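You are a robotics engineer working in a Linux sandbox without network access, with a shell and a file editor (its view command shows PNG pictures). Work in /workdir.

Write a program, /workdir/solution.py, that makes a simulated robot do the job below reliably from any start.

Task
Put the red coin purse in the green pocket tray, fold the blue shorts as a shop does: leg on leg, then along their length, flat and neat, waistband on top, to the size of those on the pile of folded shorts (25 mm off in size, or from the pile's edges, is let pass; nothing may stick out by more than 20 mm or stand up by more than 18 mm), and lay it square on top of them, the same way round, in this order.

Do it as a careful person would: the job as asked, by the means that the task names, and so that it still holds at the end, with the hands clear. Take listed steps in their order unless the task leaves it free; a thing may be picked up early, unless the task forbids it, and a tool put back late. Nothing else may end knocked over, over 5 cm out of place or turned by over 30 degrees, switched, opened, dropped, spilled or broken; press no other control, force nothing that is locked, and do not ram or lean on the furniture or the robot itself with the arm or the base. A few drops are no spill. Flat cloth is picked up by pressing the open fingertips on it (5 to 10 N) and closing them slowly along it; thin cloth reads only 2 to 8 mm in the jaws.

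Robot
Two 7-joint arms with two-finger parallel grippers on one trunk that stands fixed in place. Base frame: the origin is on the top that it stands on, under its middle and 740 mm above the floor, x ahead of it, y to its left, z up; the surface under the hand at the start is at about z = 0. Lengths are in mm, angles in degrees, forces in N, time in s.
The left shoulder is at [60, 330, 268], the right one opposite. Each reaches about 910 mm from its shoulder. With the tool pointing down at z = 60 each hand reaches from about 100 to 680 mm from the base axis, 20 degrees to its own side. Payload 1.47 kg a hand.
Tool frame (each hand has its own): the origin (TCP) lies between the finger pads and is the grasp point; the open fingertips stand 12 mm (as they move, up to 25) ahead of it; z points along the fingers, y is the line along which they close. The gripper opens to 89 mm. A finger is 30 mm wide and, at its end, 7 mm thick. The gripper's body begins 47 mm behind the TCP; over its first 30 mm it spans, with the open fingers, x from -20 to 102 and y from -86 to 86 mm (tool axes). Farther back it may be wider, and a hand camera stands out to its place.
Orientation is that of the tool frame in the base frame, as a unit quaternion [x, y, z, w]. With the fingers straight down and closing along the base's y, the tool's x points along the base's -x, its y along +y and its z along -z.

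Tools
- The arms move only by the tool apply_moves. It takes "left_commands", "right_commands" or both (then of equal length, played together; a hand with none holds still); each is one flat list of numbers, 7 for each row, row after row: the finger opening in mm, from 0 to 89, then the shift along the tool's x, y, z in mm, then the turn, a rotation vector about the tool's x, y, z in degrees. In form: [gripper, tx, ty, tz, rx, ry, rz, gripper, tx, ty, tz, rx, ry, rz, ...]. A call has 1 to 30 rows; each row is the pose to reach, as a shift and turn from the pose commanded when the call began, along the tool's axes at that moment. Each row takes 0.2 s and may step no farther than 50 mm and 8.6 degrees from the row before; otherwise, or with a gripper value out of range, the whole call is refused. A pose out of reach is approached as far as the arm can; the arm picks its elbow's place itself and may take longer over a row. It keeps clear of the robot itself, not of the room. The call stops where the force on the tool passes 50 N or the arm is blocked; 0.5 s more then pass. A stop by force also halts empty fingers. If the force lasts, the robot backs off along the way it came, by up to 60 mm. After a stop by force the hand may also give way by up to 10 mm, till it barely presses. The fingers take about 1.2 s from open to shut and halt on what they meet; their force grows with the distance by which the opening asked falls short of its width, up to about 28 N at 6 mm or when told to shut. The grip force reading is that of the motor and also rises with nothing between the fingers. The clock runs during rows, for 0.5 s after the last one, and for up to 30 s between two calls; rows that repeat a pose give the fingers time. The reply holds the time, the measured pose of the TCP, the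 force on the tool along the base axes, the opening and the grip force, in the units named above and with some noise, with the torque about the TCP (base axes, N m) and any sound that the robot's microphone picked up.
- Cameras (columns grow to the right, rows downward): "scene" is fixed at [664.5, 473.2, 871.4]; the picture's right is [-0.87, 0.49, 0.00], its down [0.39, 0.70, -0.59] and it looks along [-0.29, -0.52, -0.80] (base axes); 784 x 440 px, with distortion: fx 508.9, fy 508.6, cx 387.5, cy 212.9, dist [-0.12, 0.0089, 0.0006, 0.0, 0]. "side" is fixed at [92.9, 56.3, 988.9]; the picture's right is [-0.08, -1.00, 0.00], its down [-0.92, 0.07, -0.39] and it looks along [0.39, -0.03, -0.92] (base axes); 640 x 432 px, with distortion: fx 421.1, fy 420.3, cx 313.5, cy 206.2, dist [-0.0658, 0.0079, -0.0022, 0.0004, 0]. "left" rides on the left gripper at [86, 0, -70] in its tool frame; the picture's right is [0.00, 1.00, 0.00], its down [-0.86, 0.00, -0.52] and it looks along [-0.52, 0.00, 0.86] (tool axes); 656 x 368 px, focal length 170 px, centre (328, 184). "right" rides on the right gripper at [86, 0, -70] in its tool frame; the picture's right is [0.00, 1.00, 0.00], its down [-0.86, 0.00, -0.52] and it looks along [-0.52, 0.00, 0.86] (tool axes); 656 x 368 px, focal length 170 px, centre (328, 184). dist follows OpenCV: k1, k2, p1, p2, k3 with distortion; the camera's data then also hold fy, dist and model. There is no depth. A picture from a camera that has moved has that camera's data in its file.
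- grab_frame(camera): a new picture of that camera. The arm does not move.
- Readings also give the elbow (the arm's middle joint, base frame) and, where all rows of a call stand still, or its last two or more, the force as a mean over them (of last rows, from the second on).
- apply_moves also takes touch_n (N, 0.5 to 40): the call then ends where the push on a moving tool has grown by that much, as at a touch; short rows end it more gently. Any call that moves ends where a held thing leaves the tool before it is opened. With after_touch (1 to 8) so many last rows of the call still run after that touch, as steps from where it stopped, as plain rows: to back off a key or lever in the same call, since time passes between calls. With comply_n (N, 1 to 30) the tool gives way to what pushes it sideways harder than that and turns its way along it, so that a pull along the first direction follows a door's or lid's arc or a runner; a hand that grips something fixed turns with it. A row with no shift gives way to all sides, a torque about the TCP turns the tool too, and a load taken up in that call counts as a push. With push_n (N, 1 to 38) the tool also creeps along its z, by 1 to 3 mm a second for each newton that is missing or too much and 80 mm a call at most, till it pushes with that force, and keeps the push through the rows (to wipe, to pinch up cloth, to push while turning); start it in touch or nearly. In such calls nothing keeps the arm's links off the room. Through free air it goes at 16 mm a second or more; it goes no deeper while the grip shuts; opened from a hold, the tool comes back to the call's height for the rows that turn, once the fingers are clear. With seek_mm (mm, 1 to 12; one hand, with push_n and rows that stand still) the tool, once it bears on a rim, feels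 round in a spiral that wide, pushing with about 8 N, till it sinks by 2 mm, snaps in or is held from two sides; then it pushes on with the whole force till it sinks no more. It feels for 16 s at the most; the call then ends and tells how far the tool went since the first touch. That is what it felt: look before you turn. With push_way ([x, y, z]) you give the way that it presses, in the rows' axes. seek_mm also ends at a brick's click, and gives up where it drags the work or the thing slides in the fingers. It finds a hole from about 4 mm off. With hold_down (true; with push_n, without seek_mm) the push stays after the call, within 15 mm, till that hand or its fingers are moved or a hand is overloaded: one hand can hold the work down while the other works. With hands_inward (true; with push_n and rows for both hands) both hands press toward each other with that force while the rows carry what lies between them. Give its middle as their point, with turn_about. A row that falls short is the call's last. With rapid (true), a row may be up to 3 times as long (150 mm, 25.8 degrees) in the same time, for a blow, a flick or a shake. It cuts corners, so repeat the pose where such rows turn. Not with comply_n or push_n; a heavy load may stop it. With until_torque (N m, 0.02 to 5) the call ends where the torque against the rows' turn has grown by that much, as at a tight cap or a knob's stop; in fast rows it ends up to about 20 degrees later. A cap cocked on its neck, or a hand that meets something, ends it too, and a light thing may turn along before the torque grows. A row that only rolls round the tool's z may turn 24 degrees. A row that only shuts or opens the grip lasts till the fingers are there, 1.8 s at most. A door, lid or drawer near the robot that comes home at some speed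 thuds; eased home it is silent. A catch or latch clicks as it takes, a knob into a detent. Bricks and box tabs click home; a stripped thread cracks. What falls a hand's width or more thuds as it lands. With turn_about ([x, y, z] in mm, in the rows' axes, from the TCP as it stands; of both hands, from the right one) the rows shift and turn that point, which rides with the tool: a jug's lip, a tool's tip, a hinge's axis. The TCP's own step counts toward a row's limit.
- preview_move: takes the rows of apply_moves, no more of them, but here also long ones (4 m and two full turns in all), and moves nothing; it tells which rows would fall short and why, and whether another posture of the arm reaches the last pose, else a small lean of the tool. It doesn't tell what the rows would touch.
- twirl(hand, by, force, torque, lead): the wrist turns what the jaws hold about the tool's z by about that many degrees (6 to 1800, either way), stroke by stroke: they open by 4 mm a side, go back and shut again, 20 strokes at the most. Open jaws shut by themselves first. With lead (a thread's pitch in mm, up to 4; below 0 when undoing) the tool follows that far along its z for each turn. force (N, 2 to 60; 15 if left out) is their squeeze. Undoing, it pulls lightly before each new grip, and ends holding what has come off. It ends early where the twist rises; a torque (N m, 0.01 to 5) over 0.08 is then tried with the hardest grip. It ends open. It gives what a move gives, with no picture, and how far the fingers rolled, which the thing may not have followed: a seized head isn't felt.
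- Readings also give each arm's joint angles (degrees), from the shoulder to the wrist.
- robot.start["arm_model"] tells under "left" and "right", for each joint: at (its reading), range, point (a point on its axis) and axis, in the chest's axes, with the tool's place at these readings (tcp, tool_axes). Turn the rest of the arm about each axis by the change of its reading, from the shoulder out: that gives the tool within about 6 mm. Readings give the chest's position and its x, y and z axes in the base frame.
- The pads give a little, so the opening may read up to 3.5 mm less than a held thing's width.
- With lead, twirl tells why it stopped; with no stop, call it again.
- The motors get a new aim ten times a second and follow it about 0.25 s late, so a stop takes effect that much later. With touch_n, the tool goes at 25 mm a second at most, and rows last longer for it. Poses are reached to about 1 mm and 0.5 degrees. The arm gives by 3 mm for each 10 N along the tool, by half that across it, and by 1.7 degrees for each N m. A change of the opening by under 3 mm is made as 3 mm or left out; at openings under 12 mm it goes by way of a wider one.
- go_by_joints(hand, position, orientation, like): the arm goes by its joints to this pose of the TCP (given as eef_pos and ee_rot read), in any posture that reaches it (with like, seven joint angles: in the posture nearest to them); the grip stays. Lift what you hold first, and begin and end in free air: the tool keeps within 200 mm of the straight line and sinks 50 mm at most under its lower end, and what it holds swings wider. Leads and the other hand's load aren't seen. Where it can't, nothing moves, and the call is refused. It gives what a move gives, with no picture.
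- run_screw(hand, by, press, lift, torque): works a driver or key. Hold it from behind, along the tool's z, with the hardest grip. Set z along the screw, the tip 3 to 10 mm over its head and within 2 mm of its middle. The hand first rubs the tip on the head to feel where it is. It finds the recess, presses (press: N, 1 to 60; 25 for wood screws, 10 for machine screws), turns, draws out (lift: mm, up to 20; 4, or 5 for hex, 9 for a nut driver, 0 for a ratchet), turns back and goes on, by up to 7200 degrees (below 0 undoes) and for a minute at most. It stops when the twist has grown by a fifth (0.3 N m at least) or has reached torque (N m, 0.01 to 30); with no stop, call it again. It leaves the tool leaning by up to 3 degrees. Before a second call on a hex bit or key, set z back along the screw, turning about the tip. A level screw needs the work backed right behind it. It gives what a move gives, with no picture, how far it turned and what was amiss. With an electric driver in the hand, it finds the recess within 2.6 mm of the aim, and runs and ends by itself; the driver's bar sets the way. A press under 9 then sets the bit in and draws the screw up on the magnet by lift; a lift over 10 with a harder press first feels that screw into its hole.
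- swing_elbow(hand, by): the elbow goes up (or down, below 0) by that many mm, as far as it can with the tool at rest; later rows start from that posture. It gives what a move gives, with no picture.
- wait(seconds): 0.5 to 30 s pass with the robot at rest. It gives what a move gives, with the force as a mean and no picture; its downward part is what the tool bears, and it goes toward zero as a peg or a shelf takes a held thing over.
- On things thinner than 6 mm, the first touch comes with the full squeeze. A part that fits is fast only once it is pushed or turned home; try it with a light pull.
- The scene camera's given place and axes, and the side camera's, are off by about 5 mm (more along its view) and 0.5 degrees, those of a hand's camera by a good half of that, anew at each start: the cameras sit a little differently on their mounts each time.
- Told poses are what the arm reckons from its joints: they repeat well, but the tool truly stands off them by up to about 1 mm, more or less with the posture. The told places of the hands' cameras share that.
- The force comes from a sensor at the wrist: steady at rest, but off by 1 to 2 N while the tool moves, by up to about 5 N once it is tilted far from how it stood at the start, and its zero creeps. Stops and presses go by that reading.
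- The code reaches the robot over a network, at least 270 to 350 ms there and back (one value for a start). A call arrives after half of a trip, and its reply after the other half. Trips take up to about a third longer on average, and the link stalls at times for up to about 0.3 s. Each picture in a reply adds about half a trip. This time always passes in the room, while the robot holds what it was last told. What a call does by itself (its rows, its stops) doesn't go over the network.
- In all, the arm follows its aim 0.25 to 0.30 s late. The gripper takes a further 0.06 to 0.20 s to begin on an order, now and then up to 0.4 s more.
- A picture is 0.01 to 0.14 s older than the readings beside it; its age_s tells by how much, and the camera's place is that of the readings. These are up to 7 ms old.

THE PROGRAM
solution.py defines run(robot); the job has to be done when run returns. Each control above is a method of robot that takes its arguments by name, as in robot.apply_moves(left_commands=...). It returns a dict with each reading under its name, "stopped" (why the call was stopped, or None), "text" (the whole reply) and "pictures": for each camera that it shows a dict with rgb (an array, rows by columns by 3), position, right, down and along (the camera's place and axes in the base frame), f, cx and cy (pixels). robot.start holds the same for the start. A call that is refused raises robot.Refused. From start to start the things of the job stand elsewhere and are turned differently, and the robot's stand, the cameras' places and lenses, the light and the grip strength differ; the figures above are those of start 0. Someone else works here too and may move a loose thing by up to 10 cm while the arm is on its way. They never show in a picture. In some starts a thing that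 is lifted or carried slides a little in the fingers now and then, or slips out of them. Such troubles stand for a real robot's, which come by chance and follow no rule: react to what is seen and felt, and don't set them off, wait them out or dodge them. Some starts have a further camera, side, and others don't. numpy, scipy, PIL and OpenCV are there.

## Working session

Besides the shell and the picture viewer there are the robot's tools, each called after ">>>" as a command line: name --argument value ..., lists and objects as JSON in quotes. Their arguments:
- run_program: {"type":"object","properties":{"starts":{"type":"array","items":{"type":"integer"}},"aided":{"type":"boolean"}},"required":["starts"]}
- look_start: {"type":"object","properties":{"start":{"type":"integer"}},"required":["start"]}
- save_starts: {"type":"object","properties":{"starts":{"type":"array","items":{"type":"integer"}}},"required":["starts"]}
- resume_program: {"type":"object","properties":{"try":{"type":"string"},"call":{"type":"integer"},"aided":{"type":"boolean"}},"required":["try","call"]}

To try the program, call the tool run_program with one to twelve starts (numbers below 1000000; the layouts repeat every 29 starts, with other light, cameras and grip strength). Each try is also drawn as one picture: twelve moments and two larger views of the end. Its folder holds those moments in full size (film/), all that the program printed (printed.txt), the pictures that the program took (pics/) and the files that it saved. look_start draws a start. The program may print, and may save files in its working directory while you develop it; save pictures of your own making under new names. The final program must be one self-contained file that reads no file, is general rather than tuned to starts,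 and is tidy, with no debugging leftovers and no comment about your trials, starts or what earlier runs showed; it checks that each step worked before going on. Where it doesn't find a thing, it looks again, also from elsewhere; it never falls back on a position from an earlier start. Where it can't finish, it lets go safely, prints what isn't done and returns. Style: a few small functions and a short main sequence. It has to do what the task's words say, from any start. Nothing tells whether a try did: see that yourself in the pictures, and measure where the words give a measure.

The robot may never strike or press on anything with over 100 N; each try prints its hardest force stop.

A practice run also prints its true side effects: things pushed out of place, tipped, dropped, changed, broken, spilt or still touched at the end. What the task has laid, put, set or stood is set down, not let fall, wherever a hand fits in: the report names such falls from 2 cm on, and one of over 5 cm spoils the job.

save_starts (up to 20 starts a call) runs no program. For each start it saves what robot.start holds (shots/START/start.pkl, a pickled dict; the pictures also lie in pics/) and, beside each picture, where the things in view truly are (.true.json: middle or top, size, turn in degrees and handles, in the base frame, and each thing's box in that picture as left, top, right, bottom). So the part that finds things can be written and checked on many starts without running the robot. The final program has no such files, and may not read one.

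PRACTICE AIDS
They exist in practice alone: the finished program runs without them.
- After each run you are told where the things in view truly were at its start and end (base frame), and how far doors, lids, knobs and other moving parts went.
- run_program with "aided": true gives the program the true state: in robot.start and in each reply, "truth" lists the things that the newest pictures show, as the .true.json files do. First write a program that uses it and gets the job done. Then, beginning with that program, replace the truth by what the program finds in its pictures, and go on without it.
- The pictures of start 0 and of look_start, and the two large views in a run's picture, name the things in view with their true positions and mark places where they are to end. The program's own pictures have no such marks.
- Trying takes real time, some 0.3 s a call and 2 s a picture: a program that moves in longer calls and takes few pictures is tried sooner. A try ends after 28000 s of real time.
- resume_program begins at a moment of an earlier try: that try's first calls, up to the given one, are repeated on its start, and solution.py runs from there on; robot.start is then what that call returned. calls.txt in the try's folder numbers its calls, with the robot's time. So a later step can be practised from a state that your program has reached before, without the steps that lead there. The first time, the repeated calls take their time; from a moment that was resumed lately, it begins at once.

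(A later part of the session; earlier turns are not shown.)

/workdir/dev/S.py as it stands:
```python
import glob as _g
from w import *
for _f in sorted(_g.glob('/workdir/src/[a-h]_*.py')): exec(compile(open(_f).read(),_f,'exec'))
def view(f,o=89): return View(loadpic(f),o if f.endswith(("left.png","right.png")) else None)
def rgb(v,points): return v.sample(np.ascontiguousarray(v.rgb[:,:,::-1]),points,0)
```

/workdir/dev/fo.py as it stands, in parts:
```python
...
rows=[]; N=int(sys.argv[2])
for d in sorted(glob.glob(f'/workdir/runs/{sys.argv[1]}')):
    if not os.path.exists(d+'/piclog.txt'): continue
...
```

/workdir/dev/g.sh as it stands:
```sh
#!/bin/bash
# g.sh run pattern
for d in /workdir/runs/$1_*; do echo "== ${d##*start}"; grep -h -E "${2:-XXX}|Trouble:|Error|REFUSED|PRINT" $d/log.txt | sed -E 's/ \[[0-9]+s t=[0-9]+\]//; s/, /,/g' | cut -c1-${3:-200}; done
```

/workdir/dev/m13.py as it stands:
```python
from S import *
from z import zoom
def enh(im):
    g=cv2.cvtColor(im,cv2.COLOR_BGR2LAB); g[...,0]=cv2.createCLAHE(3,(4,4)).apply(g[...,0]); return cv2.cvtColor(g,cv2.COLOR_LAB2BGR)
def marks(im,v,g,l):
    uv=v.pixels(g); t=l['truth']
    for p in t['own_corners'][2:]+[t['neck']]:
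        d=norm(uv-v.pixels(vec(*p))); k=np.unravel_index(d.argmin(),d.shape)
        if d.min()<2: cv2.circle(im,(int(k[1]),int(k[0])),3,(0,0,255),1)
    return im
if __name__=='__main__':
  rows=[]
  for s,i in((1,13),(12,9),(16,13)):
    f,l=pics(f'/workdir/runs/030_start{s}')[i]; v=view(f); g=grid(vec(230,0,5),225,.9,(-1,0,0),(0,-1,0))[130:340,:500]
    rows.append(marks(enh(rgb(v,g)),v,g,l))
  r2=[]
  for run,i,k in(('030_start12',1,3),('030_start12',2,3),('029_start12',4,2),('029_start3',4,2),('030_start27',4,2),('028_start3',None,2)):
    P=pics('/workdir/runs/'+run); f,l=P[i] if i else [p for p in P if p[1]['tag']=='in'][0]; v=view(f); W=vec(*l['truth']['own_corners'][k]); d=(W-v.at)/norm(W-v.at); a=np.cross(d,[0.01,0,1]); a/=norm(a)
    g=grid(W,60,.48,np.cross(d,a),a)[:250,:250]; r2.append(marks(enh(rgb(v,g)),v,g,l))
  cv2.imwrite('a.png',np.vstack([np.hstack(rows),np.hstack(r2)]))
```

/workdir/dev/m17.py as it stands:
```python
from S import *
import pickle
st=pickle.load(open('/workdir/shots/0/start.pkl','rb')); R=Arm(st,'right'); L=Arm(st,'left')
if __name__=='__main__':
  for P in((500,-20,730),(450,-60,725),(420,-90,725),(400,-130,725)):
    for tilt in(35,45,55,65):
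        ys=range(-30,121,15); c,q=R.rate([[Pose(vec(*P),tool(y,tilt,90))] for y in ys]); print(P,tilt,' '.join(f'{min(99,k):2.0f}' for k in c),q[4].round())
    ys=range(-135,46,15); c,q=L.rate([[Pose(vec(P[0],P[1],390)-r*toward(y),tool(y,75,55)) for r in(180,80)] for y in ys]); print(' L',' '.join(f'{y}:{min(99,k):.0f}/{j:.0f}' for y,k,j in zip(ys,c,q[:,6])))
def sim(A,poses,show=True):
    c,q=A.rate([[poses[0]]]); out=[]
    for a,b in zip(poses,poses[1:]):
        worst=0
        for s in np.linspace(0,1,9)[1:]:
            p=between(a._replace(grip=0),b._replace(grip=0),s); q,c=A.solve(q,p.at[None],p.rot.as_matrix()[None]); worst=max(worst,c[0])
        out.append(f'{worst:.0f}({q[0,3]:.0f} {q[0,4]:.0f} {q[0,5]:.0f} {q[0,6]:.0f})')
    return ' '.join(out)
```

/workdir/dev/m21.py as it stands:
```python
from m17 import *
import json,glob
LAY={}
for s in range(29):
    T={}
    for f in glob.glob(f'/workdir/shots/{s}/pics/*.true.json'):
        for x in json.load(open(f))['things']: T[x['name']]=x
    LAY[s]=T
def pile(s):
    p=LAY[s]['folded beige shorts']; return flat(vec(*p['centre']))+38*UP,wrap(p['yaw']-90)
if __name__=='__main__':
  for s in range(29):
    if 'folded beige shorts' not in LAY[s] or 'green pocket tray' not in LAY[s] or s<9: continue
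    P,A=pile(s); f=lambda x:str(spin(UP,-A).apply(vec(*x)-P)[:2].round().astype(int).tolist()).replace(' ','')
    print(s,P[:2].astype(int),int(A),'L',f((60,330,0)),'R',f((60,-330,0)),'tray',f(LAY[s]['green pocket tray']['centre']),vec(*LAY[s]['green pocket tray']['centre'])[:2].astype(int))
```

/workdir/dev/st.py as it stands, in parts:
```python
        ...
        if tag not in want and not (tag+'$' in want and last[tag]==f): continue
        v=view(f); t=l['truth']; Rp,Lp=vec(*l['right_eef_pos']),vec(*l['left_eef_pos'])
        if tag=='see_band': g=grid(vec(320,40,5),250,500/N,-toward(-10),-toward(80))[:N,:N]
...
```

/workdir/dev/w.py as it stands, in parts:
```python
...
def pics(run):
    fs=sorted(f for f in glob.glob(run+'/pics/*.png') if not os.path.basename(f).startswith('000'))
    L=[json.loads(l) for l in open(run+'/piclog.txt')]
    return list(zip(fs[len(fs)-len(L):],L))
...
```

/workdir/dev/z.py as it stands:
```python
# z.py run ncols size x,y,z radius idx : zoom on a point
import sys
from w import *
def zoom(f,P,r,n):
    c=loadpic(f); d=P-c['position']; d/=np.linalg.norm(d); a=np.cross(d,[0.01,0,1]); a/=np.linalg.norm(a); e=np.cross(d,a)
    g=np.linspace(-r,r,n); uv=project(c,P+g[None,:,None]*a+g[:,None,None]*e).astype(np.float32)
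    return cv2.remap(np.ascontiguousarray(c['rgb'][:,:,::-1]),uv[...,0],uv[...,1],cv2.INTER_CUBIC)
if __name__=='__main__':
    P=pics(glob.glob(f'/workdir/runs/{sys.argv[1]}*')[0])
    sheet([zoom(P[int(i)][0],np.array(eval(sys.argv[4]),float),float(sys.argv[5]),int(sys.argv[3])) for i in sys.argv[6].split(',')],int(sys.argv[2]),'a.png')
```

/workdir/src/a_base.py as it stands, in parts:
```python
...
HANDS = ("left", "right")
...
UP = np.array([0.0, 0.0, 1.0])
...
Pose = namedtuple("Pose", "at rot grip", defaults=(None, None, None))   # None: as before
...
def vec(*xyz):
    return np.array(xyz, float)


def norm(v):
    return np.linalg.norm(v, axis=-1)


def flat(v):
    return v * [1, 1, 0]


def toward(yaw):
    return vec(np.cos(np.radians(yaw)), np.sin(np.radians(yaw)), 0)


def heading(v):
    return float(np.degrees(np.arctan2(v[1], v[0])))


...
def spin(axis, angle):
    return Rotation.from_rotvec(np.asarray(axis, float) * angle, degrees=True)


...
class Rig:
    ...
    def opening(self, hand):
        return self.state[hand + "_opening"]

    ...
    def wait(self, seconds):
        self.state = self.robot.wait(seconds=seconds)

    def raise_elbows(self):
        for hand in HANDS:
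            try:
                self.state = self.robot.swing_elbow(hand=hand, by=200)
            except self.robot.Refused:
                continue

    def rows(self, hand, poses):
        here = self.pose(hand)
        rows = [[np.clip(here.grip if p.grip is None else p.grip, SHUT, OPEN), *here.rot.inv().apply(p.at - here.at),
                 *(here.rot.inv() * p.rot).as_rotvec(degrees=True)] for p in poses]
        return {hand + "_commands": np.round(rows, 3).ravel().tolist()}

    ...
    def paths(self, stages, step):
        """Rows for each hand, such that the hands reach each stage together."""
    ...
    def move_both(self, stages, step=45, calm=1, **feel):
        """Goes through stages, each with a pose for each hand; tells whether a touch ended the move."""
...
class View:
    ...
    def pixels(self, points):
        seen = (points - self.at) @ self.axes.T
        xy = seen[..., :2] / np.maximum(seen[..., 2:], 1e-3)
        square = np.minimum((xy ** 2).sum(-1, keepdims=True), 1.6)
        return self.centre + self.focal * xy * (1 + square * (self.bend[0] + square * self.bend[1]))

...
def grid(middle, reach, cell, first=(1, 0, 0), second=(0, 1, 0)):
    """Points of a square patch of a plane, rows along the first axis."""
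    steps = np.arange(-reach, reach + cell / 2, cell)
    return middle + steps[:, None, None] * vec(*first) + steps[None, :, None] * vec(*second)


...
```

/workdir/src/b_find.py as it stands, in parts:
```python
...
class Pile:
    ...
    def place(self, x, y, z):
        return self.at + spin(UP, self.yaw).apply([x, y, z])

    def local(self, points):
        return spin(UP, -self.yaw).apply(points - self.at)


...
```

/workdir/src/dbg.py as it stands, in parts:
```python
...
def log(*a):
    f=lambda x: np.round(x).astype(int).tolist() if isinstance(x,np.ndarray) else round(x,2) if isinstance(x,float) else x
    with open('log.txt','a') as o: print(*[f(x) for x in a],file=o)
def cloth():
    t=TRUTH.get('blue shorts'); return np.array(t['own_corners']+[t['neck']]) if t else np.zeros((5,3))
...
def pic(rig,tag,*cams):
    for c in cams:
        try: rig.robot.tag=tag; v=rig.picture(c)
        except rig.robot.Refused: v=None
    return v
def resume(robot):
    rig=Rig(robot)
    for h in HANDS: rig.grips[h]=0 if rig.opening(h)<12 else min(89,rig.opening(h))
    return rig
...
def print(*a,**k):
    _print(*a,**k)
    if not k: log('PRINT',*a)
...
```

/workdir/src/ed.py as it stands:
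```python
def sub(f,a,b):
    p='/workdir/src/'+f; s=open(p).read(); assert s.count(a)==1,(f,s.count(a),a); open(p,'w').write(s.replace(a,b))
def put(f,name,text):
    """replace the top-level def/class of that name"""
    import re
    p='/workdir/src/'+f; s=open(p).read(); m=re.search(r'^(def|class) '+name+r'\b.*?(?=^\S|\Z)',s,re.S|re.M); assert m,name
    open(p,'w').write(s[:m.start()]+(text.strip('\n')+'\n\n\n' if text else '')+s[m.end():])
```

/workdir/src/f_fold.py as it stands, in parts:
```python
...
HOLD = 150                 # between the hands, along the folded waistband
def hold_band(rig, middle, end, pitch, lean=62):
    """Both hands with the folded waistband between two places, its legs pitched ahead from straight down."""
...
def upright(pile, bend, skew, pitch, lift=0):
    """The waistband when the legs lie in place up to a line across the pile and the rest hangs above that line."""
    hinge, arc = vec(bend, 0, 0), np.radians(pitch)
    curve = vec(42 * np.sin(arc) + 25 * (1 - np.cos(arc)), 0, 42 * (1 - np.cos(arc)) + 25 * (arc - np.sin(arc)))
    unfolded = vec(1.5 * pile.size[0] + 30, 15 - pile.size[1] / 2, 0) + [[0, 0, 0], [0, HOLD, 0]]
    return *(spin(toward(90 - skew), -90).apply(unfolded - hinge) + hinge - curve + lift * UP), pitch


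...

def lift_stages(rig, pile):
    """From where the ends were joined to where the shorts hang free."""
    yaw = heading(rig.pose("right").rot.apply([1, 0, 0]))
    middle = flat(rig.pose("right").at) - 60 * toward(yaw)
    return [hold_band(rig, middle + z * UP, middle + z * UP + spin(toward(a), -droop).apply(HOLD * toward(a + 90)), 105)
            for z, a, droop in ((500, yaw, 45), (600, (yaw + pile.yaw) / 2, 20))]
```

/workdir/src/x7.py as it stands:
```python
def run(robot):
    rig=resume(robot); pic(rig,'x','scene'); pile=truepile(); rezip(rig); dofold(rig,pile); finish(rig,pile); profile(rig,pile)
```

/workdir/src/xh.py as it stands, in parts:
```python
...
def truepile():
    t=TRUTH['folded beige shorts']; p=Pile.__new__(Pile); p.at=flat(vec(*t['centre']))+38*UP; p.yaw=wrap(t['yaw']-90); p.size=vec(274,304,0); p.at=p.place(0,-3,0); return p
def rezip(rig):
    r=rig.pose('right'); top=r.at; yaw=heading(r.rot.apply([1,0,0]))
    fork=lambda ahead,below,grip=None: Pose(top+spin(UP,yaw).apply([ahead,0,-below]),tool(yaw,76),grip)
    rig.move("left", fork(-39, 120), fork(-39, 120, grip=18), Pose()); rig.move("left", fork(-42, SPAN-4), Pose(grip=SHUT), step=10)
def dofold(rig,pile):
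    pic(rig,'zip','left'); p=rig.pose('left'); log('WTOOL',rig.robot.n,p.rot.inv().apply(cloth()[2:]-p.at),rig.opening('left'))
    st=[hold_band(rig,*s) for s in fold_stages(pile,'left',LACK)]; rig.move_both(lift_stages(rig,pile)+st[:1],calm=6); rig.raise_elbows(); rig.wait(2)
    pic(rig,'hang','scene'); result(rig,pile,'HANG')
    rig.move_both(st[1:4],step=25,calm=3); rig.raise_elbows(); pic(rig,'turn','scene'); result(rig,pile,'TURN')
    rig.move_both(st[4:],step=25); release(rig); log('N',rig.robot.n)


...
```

View /workdir/dev/a.png

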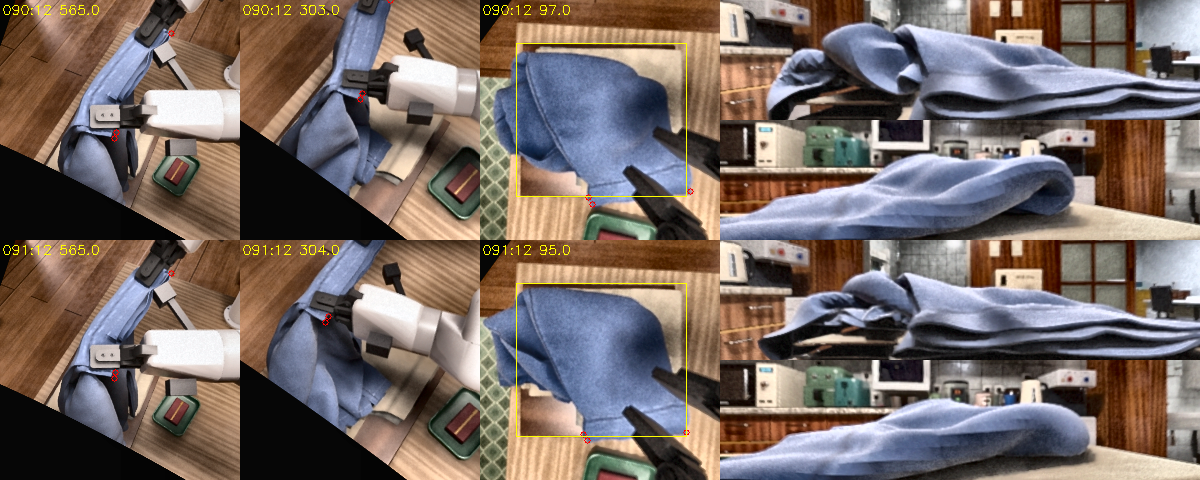

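```bash
cd /workdir/src; cat >> xh.py <<'E'
def air(rig,pile,droop=15,pitch=105,d=(0,0,0),hold=None):
    m,e,_=upright(pile,-75,15,105,90); c=pile.place(*((m+e)/2+d)); h=spin(toward(pile.yaw),-droop).apply((hold or HOLD)/2*toward(pile.yaw+80))
    return hold_band(rig,c-h,c+h,pitch)
def state(rig,pile,tag):
    rig.wait(1.5); pic(rig,'hang','scene'); c=pile.local(cloth()); b=pile.local(np.array(TRUTH['blue shorts']['corners']))
    log('ST',tag,c[:2]-c[4],'gap',int(norm(c[0]-c[1])),'w',int(np.ptp(b[:,1])),'CW',norm(c[2:4]-c[4]),rig.opening('left'),rig.opening('right'))
def shake(rig,pile,d,n=4,**k):
    st=[air(rig,pile,d=s*vec(*d),**k) for s in [1,-1]*n+[0]]
    rig.state=rig.robot.apply_moves(rapid=True,**{k:v for h in HANDS for k,v in rig.rows(h,[s[h] for s in st]).items()})
E
cat > x9.py <<'E'
def run(robot):
    rig=resume(robot); pic(rig,'x','scene'); pile=truepile(); rezip(rig)
    A=lambda *a,**k:air(rig,pile,*a,**k)
    rig.move_both(lift_stages(rig,pile)+[A()],calm=6); rig.raise_elbows(); state(rig,pile,'start')
    for tag,m in SEQ:
        try:
            if tag[0]=='s': shake(rig,pile,m)
            else: rig.move_both([A(*a) for a in m]+[A()],calm=2)
        except Trouble as t: log('ST fail',str(t)[:60]); rig.move_both([A()])
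        state(rig,pile,tag)
E
cat > ../dev/ha.py <<'E'
# ha.py runs N cols : all hang pictures
import sys
from m13 import *
from m21 import LAY,pile
N=int(sys.argv[2]); C=int(sys.argv[3]); ims=[]
for d in sorted(glob.glob(f'/workdir/runs/{sys.argv[1]}')):
    for f,l in pics(d):
        if l['tag']!='hang': continue
        v=view(f); W=(vec(*l['left_eef_pos'])+l['right_eef_pos'])/2-220*UP; r=270
        e=(W-v.at)/norm(W-v.at); a=np.cross(e,[0.01,0,1]); a/=norm(a); g=grid(W,r,2*r/N,np.cross(e,a),a)[:N,:N]
        im=enh(rgb(v,g)); im=marks(im,v,g,l) if l['truth'] else im
        ims.append(cv2.putText(im[:,N//6:-N//6].copy(),d[-11:].replace('_start',':').strip('/'),(2,14),0,.45,(0,255,255),1))
ims+=[ims[0]*0]*(-len(ims)%C)
cv2.imwrite('a.png',np.vstack([np.hstack(ims[i:i+C]) for i in range(0,len(ims),C)]))
E
./v 'SEQ=[("sv",(0,0,35)),("su",(35,0,0)),("curl",[(15,140)]),("up",[(-30,105)]),("down",[(15,10)]),("both",[(15,20),(-25,20),(-25,105)]),("droop",[(45,105)])]' x9.py
```

```text
(no output)
```

>>> resume_program --try "081_start12" --call 66 --aided true

```text
start 12: the program ran to its end; ended at 186 s after 22 calls; force stops 0; side effects: din shorts is still touched; picture: runs/092_start12/film.png
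truly, at the start (base frame, mm): red coin purse middle [381.0, -217.0, 10.0], turned 143.0 degrees; din dish top [463.0, -66.0, 4.0], turned 125.0 degrees; blue shorts middle [375.0, -540.0, 34.0], its own corners (two of the hem, then the upper outer ends) [[389.0, -584.0, 1.0], [496.0, -511.0, 1.0], [442.0, -422.0, 5.0], [302.0, -475.0, 2.0]], the middle of its top edge [429.0, -484.0, 1.0], 18% lying open; green pocket tray middle [463.0, -66.0, 11.0], turned 125.0 degrees; folded beige shorts middle [666.0, -202.0, 30.0], turned 48.0 degrees; folded grey shorts middle [688.0, -206.0, 14.0], turned 46.0 degrees; linen board middle [670.0, -201.0, 3.0], turned 47.0 degrees
truly, at the end (base frame, mm): red coin purse middle [463.0, -63.0, 14.0], turned -146.0 degrees; din dish top [463.0, -65.0, 4.0], turned 125.0 degrees; blue shorts middle [694.0, -51.0, 338.0], its own corners (two of the hem, then the upper outer ends) [[633.0, 17.0, 136.0], [768.0, -60.0, 85.0], [701.0, 11.0, 545.0], [705.0, 19.0, 538.0]], the middle of its top edge [623.0, 18.0, 426.0], 10% lying open
```

```bash
cd /workdir/dev; ./g.sh '092' "^(ST|CRASH)" 170; python3 ha.py '092_*' 260 8
```

```text
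== 12
ST start [[-2,169,-423],[123,158,-474]] gap 135 w 238 CW [164,172] 6.8 7.5
ST sv [[-3,142,-426],[116,182,-469]] gap 132 w 207 CW [167,174] 6.8 6.0
ST su [[3,151,-430],[130,188,-468]] gap 137 w 213 CW [171,179] 6.8 6.0
ST curl [[-3,150,-430],[116,194,-467]] gap 131 w 213 CW [175,184] 6.4 6.0
ST up [[4,139,-431],[118,187,-467]] gap 128 w 212 CW [178,185] 6.4 6.0
ST fail a hand could not reach its place
CRASH hand could not reach its place")
<run_path>.Trouble: a hand could not reach its place
<run_path>.Trouble: stopped in row 3 (right hand): the held thing left the tool; the commanded pose is now the measured one
```

View /workdir/dev/a.png

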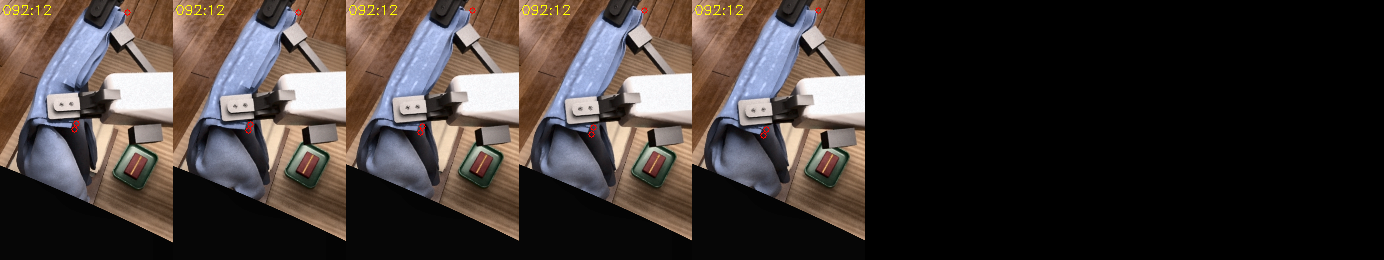

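```bash
cd /workdir/src; cat > x10.py <<'E'
def run(robot):
    rig=resume(robot); pic(rig,'x','scene'); pile=truepile(); rezip(rig)
    P=rig.paths(lift_stages(rig,pile)+[air(rig,pile,d=(0,0,-35))],45); n=len(P['left'])
    for i in np.linspace(0,n-1,7).astype(int):
        rig.move_both([{h:P[h][i] for h in HANDS}]); pic(rig,'hang','scene'); pic(rig,'hl','left'); log('ST',i,cloth())
E
./mk x10.py; ls ../runs/092_start12/pics | head -5; for s in 0 2 9 14 17 19 20; do ls ../runs/081_start$s/pics | grep -c side; python3 -c "
import json,glob
print($s,[ (f[-10:],[round(x) for x in json.load(open(f))['position']]) for f in sorted(glob.glob('/workdir/runs/081_start$s/pics/000_s*.json'))])"; done
```

```text
089_scene.json
089_scene.png
098_scene.json
098_scene.png
101_scene.json
2
0 [('scene.json', [664, 473, 871]), ('_side.json', [93, 56, 989])]
2
2 [('scene.json', [865, -74, 882]), ('_side.json', [173, 99, 1015])]
2
9 [('scene.json', [756, -500, 917]), ('_side.json', [157, -442, 1428])]
2
14 [('scene.json', [955, -218, 778]), ('_side.json', [471, 151, 1015])]
2
17 [('scene.json', [906, 55, 731]), ('_side.json', [90, 15, 1366])]
2
19 [('scene.json', [871, 46, 658]), ('_side.json', [683, -150, 1321])]
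2
20 [('scene.json', [861, -684, 628]), ('_side.json', [305, -37, 986])]
```

>>> resume_program --try "081_start12" --call 66 --aided true

```text
start 12: the program ran to its end; ended at 164 s after 24 calls; force stops 0; side effects: din shorts is still touched; picture: runs/093_start12/film.png
truly, at the start (base frame, mm): red coin purse middle [381.0, -217.0, 10.0], turned 143.0 degrees; din dish top [463.0, -66.0, 4.0], turned 125.0 degrees; blue shorts middle [375.0, -540.0, 34.0], its own corners (two of the hem, then the upper outer ends) [[389.0, -584.0, 1.0], [496.0, -511.0, 1.0], [442.0, -422.0, 5.0], [302.0, -475.0, 2.0]], the middle of its top edge [429.0, -484.0, 1.0], 18% lying open; green pocket tray middle [463.0, -66.0, 11.0], turned 125.0 degrees; folded beige shorts middle [666.0, -202.0, 30.0], turned 48.0 degrees; folded grey shorts middle [688.0, -206.0, 14.0], turned 46.0 degrees; linen board middle [670.0, -201.0, 3.0], turned 47.0 degrees
truly, at the end (base frame, mm): red coin purse middle [463.0, -63.0, 14.0], turned -146.0 degrees; din dish top [463.0, -65.0, 4.0], turned 125.0 degrees; blue shorts middle [696.0, -94.0, 361.0], its own corners (two of the hem, then the upper outer ends) [[693.0, -33.0, 138.0], [817.0, -116.0, 109.0], [680.0, -11.0, 511.0], [684.0, -8.0, 502.0]], the middle of its top edge [563.0, -115.0, 561.0], 14% lying open
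```

```bash
cd /workdir/dev; ./g.sh '093' "^(ST|CRASH)" 170; python3 ha.py '093_*' 450 4
```

```text
== 12
ST 0 [[489,-204,42],[639,61,4],[479,9,144],[479,2,139],[494,11,331]]
ST 2 [[484,-189,33],[647,62,1],[479,44,209],[481,38,202],[488,10,383]]
ST 5 [[434,54,12],[652,18,2],[480,97,313],[483,94,304],[480,10,456]]
ST 8 [[499,137,61],[594,53,33],[493,138,421],[497,138,412],[473,7,532]]
ST 10 [[509,158,139],[609,94,97],[519,151,502],[524,153,493],[472,6,583]]
ST 13 [[576,119,166],[673,54,116],[593,91,530],[598,95,522],[506,-41,588]]
ST 16 [[657,14,144],[751,-47,94],[680,-11,511],[684,-8,503],[562,-115,561]]
```

View /workdir/dev/a.png

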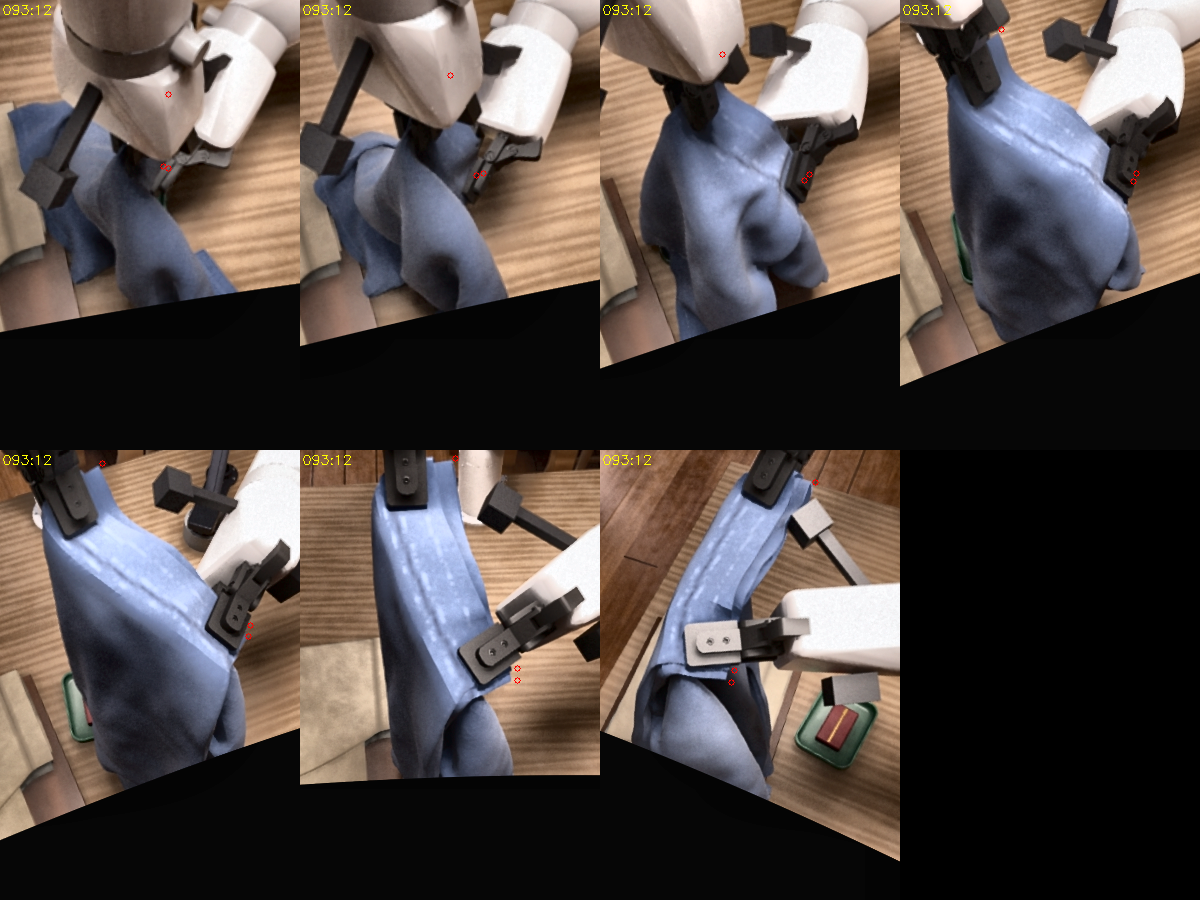

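```bash
cd /workdir/dev; cat > hl.py <<'E'
import sys
from m13 import *
ims=[]
for d in sorted(glob.glob(f'/workdir/runs/{sys.argv[1]}')):
    for f,l in pics(d):
        if l['tag']==sys.argv[2]:
            v=view(f); im=enh(np.ascontiguousarray(v.rgb[:,:,::-1]))
            if l['truth']:
                for i,p in enumerate(v.pixels(np.array(l['truth']['own_corners'][:2]))): cv2.circle(im,tuple(np.clip(p,-99,999).astype(int).tolist()),7,[(0,0,255),(0,255,0)][i],2)
            ims.append(cv2.resize(cv2.rotate(im,cv2.ROTATE_90_CLOCKWISE),None,fx=float(sys.argv[3]),fy=float(sys.argv[3]),interpolation=cv2.INTER_AREA))
C=int(sys.argv[4]); ims+=[ims[0]*0]*(-len(ims)%C)
cv2.imwrite('a.png',np.vstack([np.hstack(ims[i:i+C]) for i in range(0,len(ims),C)]))
E
python3 hl.py '093_*' hl 0.6 7
```

```text
(no output)
```

View /workdir/dev/a.png

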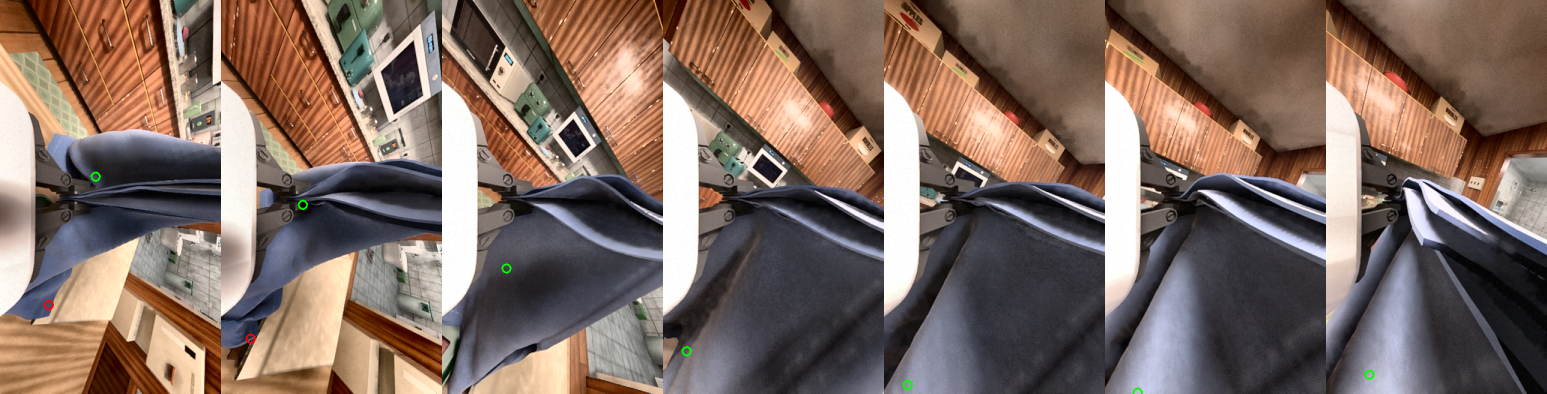

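```bash
cd /workdir/src; cat >> xh.py <<'E'
def band(rig,x,y,z,yaw,droop,pitch=105,hold=None):
    m=vec(x,y,z); return hold_band(rig,m,m+spin(toward(yaw),-droop).apply((hold or HOLD)*toward(yaw+90)),pitch)
def state2(rig,tag,w=1):
    rig.wait(w); pic(rig,'hang','scene'); c=cloth(); y=heading(c[2]+c[3]-2*c[4])-90; L=lambda p:spin(UP,-y).apply(p-c[4]); b=L(np.array(TRUTH['blue shorts']['corners']))
    log('ST',tag,L(c[:2]),'gap',int(norm(c[0]-c[1])),'v',vec(b[:,1].min(),b[:,1].max()),'CW',norm(c[2:4]-c[4]),rig.opening('left'),rig.opening('right'))
E
cat > x11.py <<'E'
def run(robot):
    rig=resume(robot); pic(rig,'x','scene'); pile=truepile(); rezip(rig)
    rig.move_both([band(rig,*p) for p in PATH],calm=4); state2(rig,'up',2)
    rig.move_both([air(rig,pile)],calm=6); state2(rig,'air',2)
    shake(rig,pile,(0,0,20),2); state2(rig,'shaken')
E
cat > x12.py <<'E'
def run(robot):
    rig=resume(robot); pic(rig,'x','scene'); pile=truepile(); rezip(rig)
    B=lambda *a,**k:band(rig,450,-30,600,-10,*a,**k)
    rig.move_both(lift_stages(rig,pile)[:1]+[B(15)],calm=6); state2(rig,'start')
    def tw(ax,a):
        s=B(15); p=s['left']; tip=p.at+p.rot.apply([0,0,15]); r=p.rot*spin(ax,a); s['left']=Pose(tip-r.apply([0,0,15]),r); return s
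    for tag,s in (('roll+',tw(UP,45)),('roll-',tw(UP,-45)),('splay+',tw([0,1,0],25)),('splay-',tw([0,1,0],-20)),('slack',B(15,hold=100)),('p60',B(15,60)),('p60d0',B(0,60)),('p60d35',B(35,60)),('d-20',B(-20))):
        try: rig.move_both([s]); state2(rig,tag,.5)
        except Trouble as t: log('ST fail',tag,str(t)[:60])
        rig.move_both([B(15)]); state2(rig,' back',.5)
E
./v 'PATH=[(480,-270,400,-35,70,90),(460,-300,560,-40,35),(440,-230,620,-40,15)]' x11.py
```

```text
(no output)
```

>>> resume_program --try "081_start12" --call 66 --aided true

```text
start 12: the program ran to its end; ended at 167 s after 12 calls; force stops 0; side effects: din shorts is still touched; picture: runs/094_start12/film.png
truly, at the start (base frame, mm): red coin purse middle [381.0, -217.0, 10.0], turned 143.0 degrees; din dish top [463.0, -66.0, 4.0], turned 125.0 degrees; blue shorts middle [375.0, -540.0, 34.0], its own corners (two of the hem, then the upper outer ends) [[389.0, -584.0, 1.0], [496.0, -511.0, 1.0], [442.0, -422.0, 5.0], [302.0, -475.0, 2.0]], the middle of its top edge [429.0, -484.0, 1.0], 18% lying open; green pocket tray middle [463.0, -66.0, 11.0], turned 125.0 degrees; folded beige shorts middle [666.0, -202.0, 30.0], turned 48.0 degrees; folded grey shorts middle [688.0, -206.0, 14.0], turned 46.0 degrees; linen board middle [670.0, -201.0, 3.0], turned 47.0 degrees
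truly, at the end (base frame, mm): red coin purse middle [463.0, -63.0, 14.0], turned -146.0 degrees; din dish top [463.0, -65.0, 4.0], turned 125.0 degrees; blue shorts middle [651.0, -108.0, 374.0], its own corners (two of the hem, then the upper outer ends) [[697.0, -50.0, 107.0], [737.0, -82.0, 114.0], [690.0, -10.0, 546.0], [693.0, -5.0, 539.0]], the middle of its top edge [559.0, -115.0, 594.0], 10% lying open
```

```bash
cd /workdir/src; ./mk x12.py
```

```text
(no output)
```

>>> resume_program --try "081_start12" --call 66 --aided true

```text
start 12: the program ran to its end; ended at 221 s after 60 calls; force stops 0; side effects: din shorts is still touched; picture: runs/095_start12/film.png
truly, at the start (base frame, mm): red coin purse middle [381.0, -217.0, 10.0], turned 143.0 degrees; din dish top [463.0, -66.0, 4.0], turned 125.0 degrees; blue shorts middle [375.0, -540.0, 34.0], its own corners (two of the hem, then the upper outer ends) [[389.0, -584.0, 1.0], [496.0, -511.0, 1.0], [442.0, -422.0, 5.0], [302.0, -475.0, 2.0]], the middle of its top edge [429.0, -484.0, 1.0], 18% lying open; green pocket tray middle [463.0, -66.0, 11.0], turned 125.0 degrees; folded beige shorts middle [666.0, -202.0, 30.0], turned 48.0 degrees; folded grey shorts middle [688.0, -206.0, 14.0], turned 46.0 degrees; linen board middle [670.0, -201.0, 3.0], turned 47.0 degrees
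truly, at the end (base frame, mm): red coin purse middle [463.0, -63.0, 14.0], turned -146.0 degrees; blue shorts middle [516.0, 36.0, 388.0], its own corners (two of the hem, then the upper outer ends) [[520.0, 124.0, 123.0], [564.0, 107.0, 131.0], [481.0, 129.0, 560.0], [486.0, 136.0, 553.0]], the middle of its top edge [453.0, -35.0, 607.0], 10% lying open
```

```bash
cd /workdir/dev; ./g.sh '09[45]' "^(ST|CRASH)" 170
```

```text
== 12
ST up [[32,135,-486],[81,153,-481]] gap 51 v [-83,185] CW [173,180] 7.2 7.5
ST air [[38,144,-489],[89,155,-482]] gap 52 v [-83,184] CW [168,176] 7.2 7.2
ST shaken [[37,149,-487],[86,160,-480]] gap 50 v [-79,186] CW [175,182] 7.2 7.2
== 12
ST start [[-46,179,-409],[84,196,-462]] gap 140 v [-3,236] CW [175,183] 6.8 8.1
ST roll+ [[-46,178,-395],[87,210,-458]] gap 150 v [0,230] CW [164,175] 6.8 8.1
ST  back [[-31,163,-411],[93,199,-460]] gap 137 v [0,219] CW [177,185] 6.8 8.1
ST roll- [[-43,183,-405],[92,170,-451]] gap 142 v [3,228] CW [169,170] 6.8 8.1
ST  back [[-35,165,-409],[101,195,-458]] gap 147 v [0,219] CW [177,185] 6.8 8.1
ST splay+ [[-38,181,-410],[113,184,-457]] gap 158 v [-5,224] CW [180,187] 6.8 8.1
ST  back [[-35,160,-411],[98,189,-462]] gap 145 v [-1,214] CW [173,182] 6.8 8.1
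ST splay- [[-27,145,-414],[96,188,-465]] gap 140 v [-3,208] CW [161,170] 6.8 8.1
ST  back [[-33,166,-411],[101,189,-460]] gap 144 v [0,218] CW [173,182] 6.8 8.1
ST slack [[-36,140,-396],[120,152,-443]] gap 163 v [-3,177] CW [123,132] 6.8 8.1
ST  back [[-36,160,-411],[106,185,-461]] gap 152 v [0,217] CW [171,180] 6.8 8.1
ST p60 [[-36,121,-440],[88,134,-500]] gap 139 v [-11,184] CW [172,181] 6.4 7.5
ST  back [[-26,148,-418],[99,189,-465]] gap 140 v [0,209] CW [174,184] 6.4 8.1
ST p60d0 [[-47,154,-409],[74,221,-462]] gap 148 v [-2,229] CW [173,183] 6.0 7.2
ST  back [[-26,126,-423],[90,186,-466]] gap 137 v [1,197] CW [174,184] 6.0 7.5
ST p60d35 [[46,-3,-530],[113,-20,-521]] gap 69 v [-92,146] CW [175,184] 6.0 7.5
ST  back [[37,185,-483],[83,164,-476]] gap 51 v [-35,223] CW [172,181] 6.0 7.5
ST d-20 [[105,192,-377],[97,141,-374]] gap 51 v [-3,225] CW [174,184] 6.0 7.2
ST  back [[43,168,-484],[89,159,-476]] gap 48 v [-49,181] CW [173,182] 6.0 7.5
```

```bash
cd /workdir/src; python3 - <<'E'
from ed import *
put('f_fold.py','lift_stages','''
def lift_stages(rig, pile):
    """A sweep to the right while the shorts rise, which makes both legs trail the same way and hang flat."""
    stages = []
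    for middle, yaw, droop, pitch in ((vec(480, -270, 400), -35, 70, 90), (vec(460, -300, 560), -40, 35, 105),
                                      (vec(440, -230, 620), -40, 15, 105)):
        stages.append(hold_band(rig, middle, middle + spin(toward(yaw), -droop).apply(HOLD * toward(yaw + 90)), pitch))
    return stages
''')
E
./v 'SPARE=90; TWIST=50; LACK=90; LAYS=((-75,15,105,55),(-75,15,105),(30,13,97),(132,0,90))' x7.py
```

```text
(no output)
```

>>> resume_program --try "081_start12" --call 66 --aided true

```text
start 12: the program ran to its end; ended at 190 s after 23 calls; force stops 0; side effects: none; picture: runs/096_start12/film.png
truly, at the start (base frame, mm): red coin purse middle [381.0, -217.0, 10.0], turned 143.0 degrees; din dish top [463.0, -66.0, 4.0], turned 125.0 degrees; blue shorts middle [375.0, -540.0, 34.0], its own corners (two of the hem, then the upper outer ends) [[389.0, -584.0, 1.0], [496.0, -511.0, 1.0], [442.0, -422.0, 5.0], [302.0, -475.0, 2.0]], the middle of its top edge [429.0, -484.0, 1.0], 18% lying open; green pocket tray middle [463.0, -66.0, 11.0], turned 125.0 degrees; folded beige shorts middle [666.0, -202.0, 30.0], turned 48.0 degrees; folded grey shorts middle [688.0, -206.0, 14.0], turned 46.0 degrees; linen board middle [670.0, -201.0, 3.0], turned 47.0 degrees
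truly, at the end (base frame, mm): red coin purse middle [463.0, -63.0, 14.0], turned -146.0 degrees; din dish top [463.0, -65.0, 4.0], turned 125.0 degrees; blue shorts middle [662.0, -181.0, 56.0], its own corners (two of the hem, then the upper outer ends) [[703.0, -53.0, 9.0], [767.0, -86.0, 36.0], [572.0, -91.0, 52.0], [586.0, -88.0, 40.0]], the middle of its top edge [463.0, -232.0, 48.0], 29% lying open; folded beige shorts middle [666.0, -202.0, 30.0], turned 48.0 degrees; folded grey shorts middle [688.0, -206.0, 14.0], turned 46.0 degrees; linen board middle [670.0, -201.0, 3.0], turned 47.0 degrees; green pocket tray middle [463.0, -65.0, 11.0], turned 125.0 degrees
```

```bash
cd /workdir/src; ./v 'SPARE=90; TWIST=0; LACK=10; LAYS=((-75,15,105,55),(-75,15,105),(30,13,97),(132,0,90))' x7.py
```

```text
(no output)
```

>>> resume_program --try "081_start12" --call 66 --aided true

```text
start 12: the program ran to its end; ended at 191 s after 23 calls; force stops 0; side effects: none; picture: runs/097_start12/film.png
truly, at the start (base frame, mm): red coin purse middle [381.0, -217.0, 10.0], turned 143.0 degrees; din dish top [463.0, -66.0, 4.0], turned 125.0 degrees; blue shorts middle [375.0, -540.0, 34.0], its own corners (two of the hem, then the upper outer ends) [[389.0, -584.0, 1.0], [496.0, -511.0, 1.0], [442.0, -422.0, 5.0], [302.0, -475.0, 2.0]], the middle of its top edge [429.0, -484.0, 1.0], 18% lying open; green pocket tray middle [463.0, -66.0, 11.0], turned 125.0 degrees; folded beige shorts middle [666.0, -202.0, 30.0], turned 48.0 degrees; folded grey shorts middle [688.0, -206.0, 14.0], turned 46.0 degrees; linen board middle [670.0, -201.0, 3.0], turned 47.0 degrees
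truly, at the end (base frame, mm): red coin purse middle [463.0, -63.0, 14.0], turned -146.0 degrees; din dish top [463.0, -65.0, 4.0], turned 125.0 degrees; blue shorts middle [654.0, -223.0, 53.0], its own corners (two of the hem, then the upper outer ends) [[689.0, -61.0, 39.0], [726.0, -103.0, 42.0], [575.0, -100.0, 54.0], [581.0, -96.0, 43.0]], the middle of its top edge [462.0, -235.0, 50.0], 31% lying open; folded beige shorts middle [666.0, -202.0, 30.0], turned 48.0 degrees; folded grey shorts middle [688.0, -206.0, 14.0], turned 46.0 degrees; linen board middle [670.0, -201.0, 3.0], turned 47.0 degrees; green pocket tray middle [463.0, -65.0, 11.0], turned 125.0 degrees
```

```bash
cd /workdir/dev; ./g.sh '09[67]' "^(WTOOL|HANG|TURN|END)" 170; python3 fo.py '09[67]_*' 260
```

```text
== 12
WTOOL 4 [[-22,-2,-5],[-27,5,-4],[163,-3,-35]] 6.8
HANG [[-144,168,105],[-2,150,49],[-109,150,470],[-110,155,460],[-137,0,527]] box [-132,-15] [8,224] top 565.0
TURN [[-73,138,-30],[-3,157,-2],[-21,38,253],[-23,46,246],[27,-139,264]] box [-89,-126] [119,181] top 302.0
END [[-72,138,-29],[-3,157,-2],[-144,23,14],[-136,34,2],[-131,-155,10]] box [-131,-155] [121,176] top 102.0
== 12
WTOOL 4 [[-19,-2,-3],[-23,3,-1],[166,-5,-37]] 7.2
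HANG [[-77,121,31],[-26,123,38],[-107,156,472],[-108,162,465],[-140,0,524]] box [-108,-101] [-13,162] top 562.0
TURN [[-78,130,4],[-22,117,4],[68,38,254],[69,45,251],[60,-146,263]] box [-89,-158] [155,136] top 301.0
END [[-77,123,1],[-22,117,4],[-136,18,16],[-134,25,5],[-130,-158,12]] box [-130,-158] [120,133] top 84.0
```

View /workdir/dev/a.png

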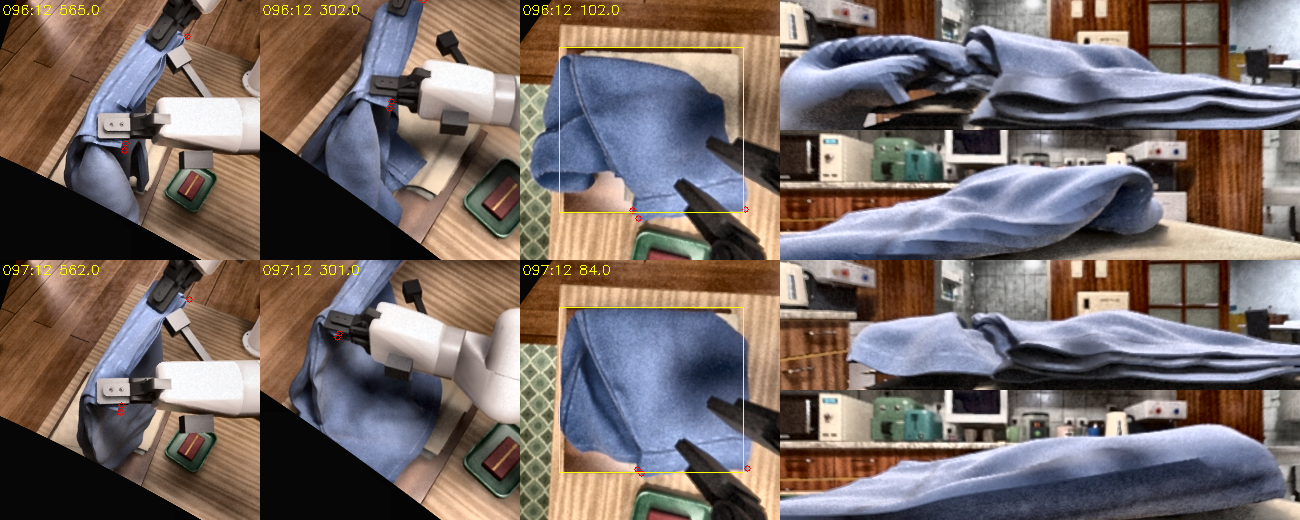

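```bash
cd /workdir/src; cat > x11.py <<'E'
def run(robot):
    rig=resume(robot); pic(rig,'x','scene'); pile=truepile(); rezip(rig)
    B=lambda *a,**k:band(rig,450,-30,610,-10,*a,**k)
    rig.move_both([band(rig,*p) for p in PATH],calm=4); state2(rig,'up',1)
    rig.move_both([B(15)],calm=6); state2(rig,' back',2)
    for c in CURES:
        try: rig.move_both([B(*c[0])],calm=2); state2(rig,str(c),.5)
        except Trouble as t: log('ST fail',c,str(t)[:60])
        rig.move_both([B(*x) for x in c[1:]]+[B(15)],calm=6); state2(rig,' back',2)
E
./v 'PATH=[(450,-60,500,-5,50,60),(450,-30,610,-10,35,60)]; CURES=[[(35,60)],[(35,60),(10,60)],[(35,60),(35,105)],[(45,50)],[(0,105)]]' x11.py
```

```text
(no output)
```

>>> resume_program --try "081_start12" --call 66 --aided true

```text
start 12: the program ran to its end; ended at 216 s after 39 calls; force stops 0; side effects: din shorts is still touched; picture: runs/098_start12/film.png
truly, at the start (base frame, mm): red coin purse middle [381.0, -217.0, 10.0], turned 143.0 degrees; din dish top [463.0, -66.0, 4.0], turned 125.0 degrees; blue shorts middle [375.0, -540.0, 34.0], its own corners (two of the hem, then the upper outer ends) [[389.0, -584.0, 1.0], [496.0, -511.0, 1.0], [442.0, -422.0, 5.0], [302.0, -475.0, 2.0]], the middle of its top edge [429.0, -484.0, 1.0], 18% lying open; green pocket tray middle [463.0, -66.0, 11.0], turned 125.0 degrees; folded beige shorts middle [666.0, -202.0, 30.0], turned 48.0 degrees; folded grey shorts middle [688.0, -206.0, 14.0], turned 46.0 degrees; linen board middle [670.0, -201.0, 3.0], turned 47.0 degrees
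truly, at the end (base frame, mm): red coin purse middle [463.0, -63.0, 14.0], turned -146.0 degrees; din dish top [463.0, -65.0, 4.0], turned 125.0 degrees; blue shorts middle [516.0, 29.0, 395.0], its own corners (two of the hem, then the upper outer ends) [[506.0, 103.0, 129.0], [567.0, 107.0, 135.0], [484.0, 130.0, 571.0], [488.0, 135.0, 565.0]], the middle of its top edge [453.0, -38.0, 617.0], 10% lying open
```

```bash
cd /workdir/dev; ./g.sh '098' "^(ST|CRASH)" 170; grep -h "run L" ../runs/098*/log.txt | sed -n '1,2p;9p' | cut -c1-200
```

```text
== 12
ST up [[14,-34,-513],[140,-26,-514]] gap 126 v [-103,142] CW [174,181] 7.2 8.1
ST  back [[22,148,-484],[81,155,-480]] gap 59 v [-74,186] CW [174,181] 7.2 8.1
ST [(35,60)] [[1,-29,-521],[69,-37,-517]] gap 68 v [-117,145] CW [176,183] 7.2 8.1
ST  back [[23,147,-486],[83,159,-481]] gap 61 v [-73,191] CW [177,184] 7.2 8.1
ST [(35,60),(10,60)] [[-2,-31,-521],[63,-37,-518]] gap 65 v [-116,145] CW [176,183] 7.2 8.1
ST  back [[23,143,-488],[84,156,-484]] gap 62 v [-77,188] CW [176,183] 7.2 8.1
ST [(35,60),(35,105)] [[1,-17,-525],[68,-31,-521]] gap 67 v [-100,146] CW [178,184] 7.2 7.5
ST  back [[23,150,-487],[83,165,-481]] gap 62 v [-70,195] CW [176,183] 7.2 8.1
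ST [(45,50)] [[-11,-34,-526],[52,-57,-521]] gap 67 v [-118,124] CW [178,184] 7.2 7.5
ST  back [[24,150,-489],[84,165,-484]] gap 62 v [-69,196] CW [177,183] 7.2 8.1
ST [(0,105)] [[37,240,-442],[96,233,-435]] gap 60 v [0,244] CW [176,184] 7.5 7.5
ST  back [[26,149,-488],[85,164,-482]] gap 61 v [-71,195] CW [177,184] 7.2 8.1
#4 [70s t=153] run L(482 86 518) o=7.2 F(-0 -1 -0) q(53 -35 -18 129 -43 26 -16) R(482 -53 608) o=8.1 F(-0 1 -2) q(7 6 22 54 12 96 69) 
#7 [89s t=158] run L(486 112 574) o=7.2 F(-1 -0 -2) q(19 -35 14 133 -120 36 53) R(488 -44 612) o=8.1 F(-0 -0 -1) q(2 -8 15 80 38 76 37) 
#28 [226s t=199] run L(477 68 498) o=7.2 F(-1 -0 0) q(62 -35 -25 131 -26 23 -26) R(476 -60 606) o=7.5 F(-1 0 -3) q(13 26 53 22 -27 119 90) 
```

```bash
cd /workdir/src; python3 - <<'E'
from ed import *
put('f_fold.py','lift_stages','''
def shake_out(rig):
    """Lifts the shorts and rocks them, which lets the legs' side seams fall in together."""
    for height, droop, pitch in ((500, 50, 60), (605, 35, 60), (605, 15, 105), (605, 35, 60), (605, 15, 105)):
        middle = vec(450, -40, height)
        end = middle + spin(toward(-10), -droop).apply(HOLD * toward(80))
        rig.move_both([hold_band(rig, middle, end, pitch)] * 2, calm=3)
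''')
sub('xh.py',"rig.move_both(lift_stages(rig,pile)+st[:1],calm=6)","shake_out(rig); rig.move_both(st[:1],calm=8)")
E
./v 'SPARE=90; TWIST=0; LACK=10; LAYS=((-75,15,105,55),(-75,15,105),(30,13,97),(132,0,90))' x7.py
```

```text
(no output)
```

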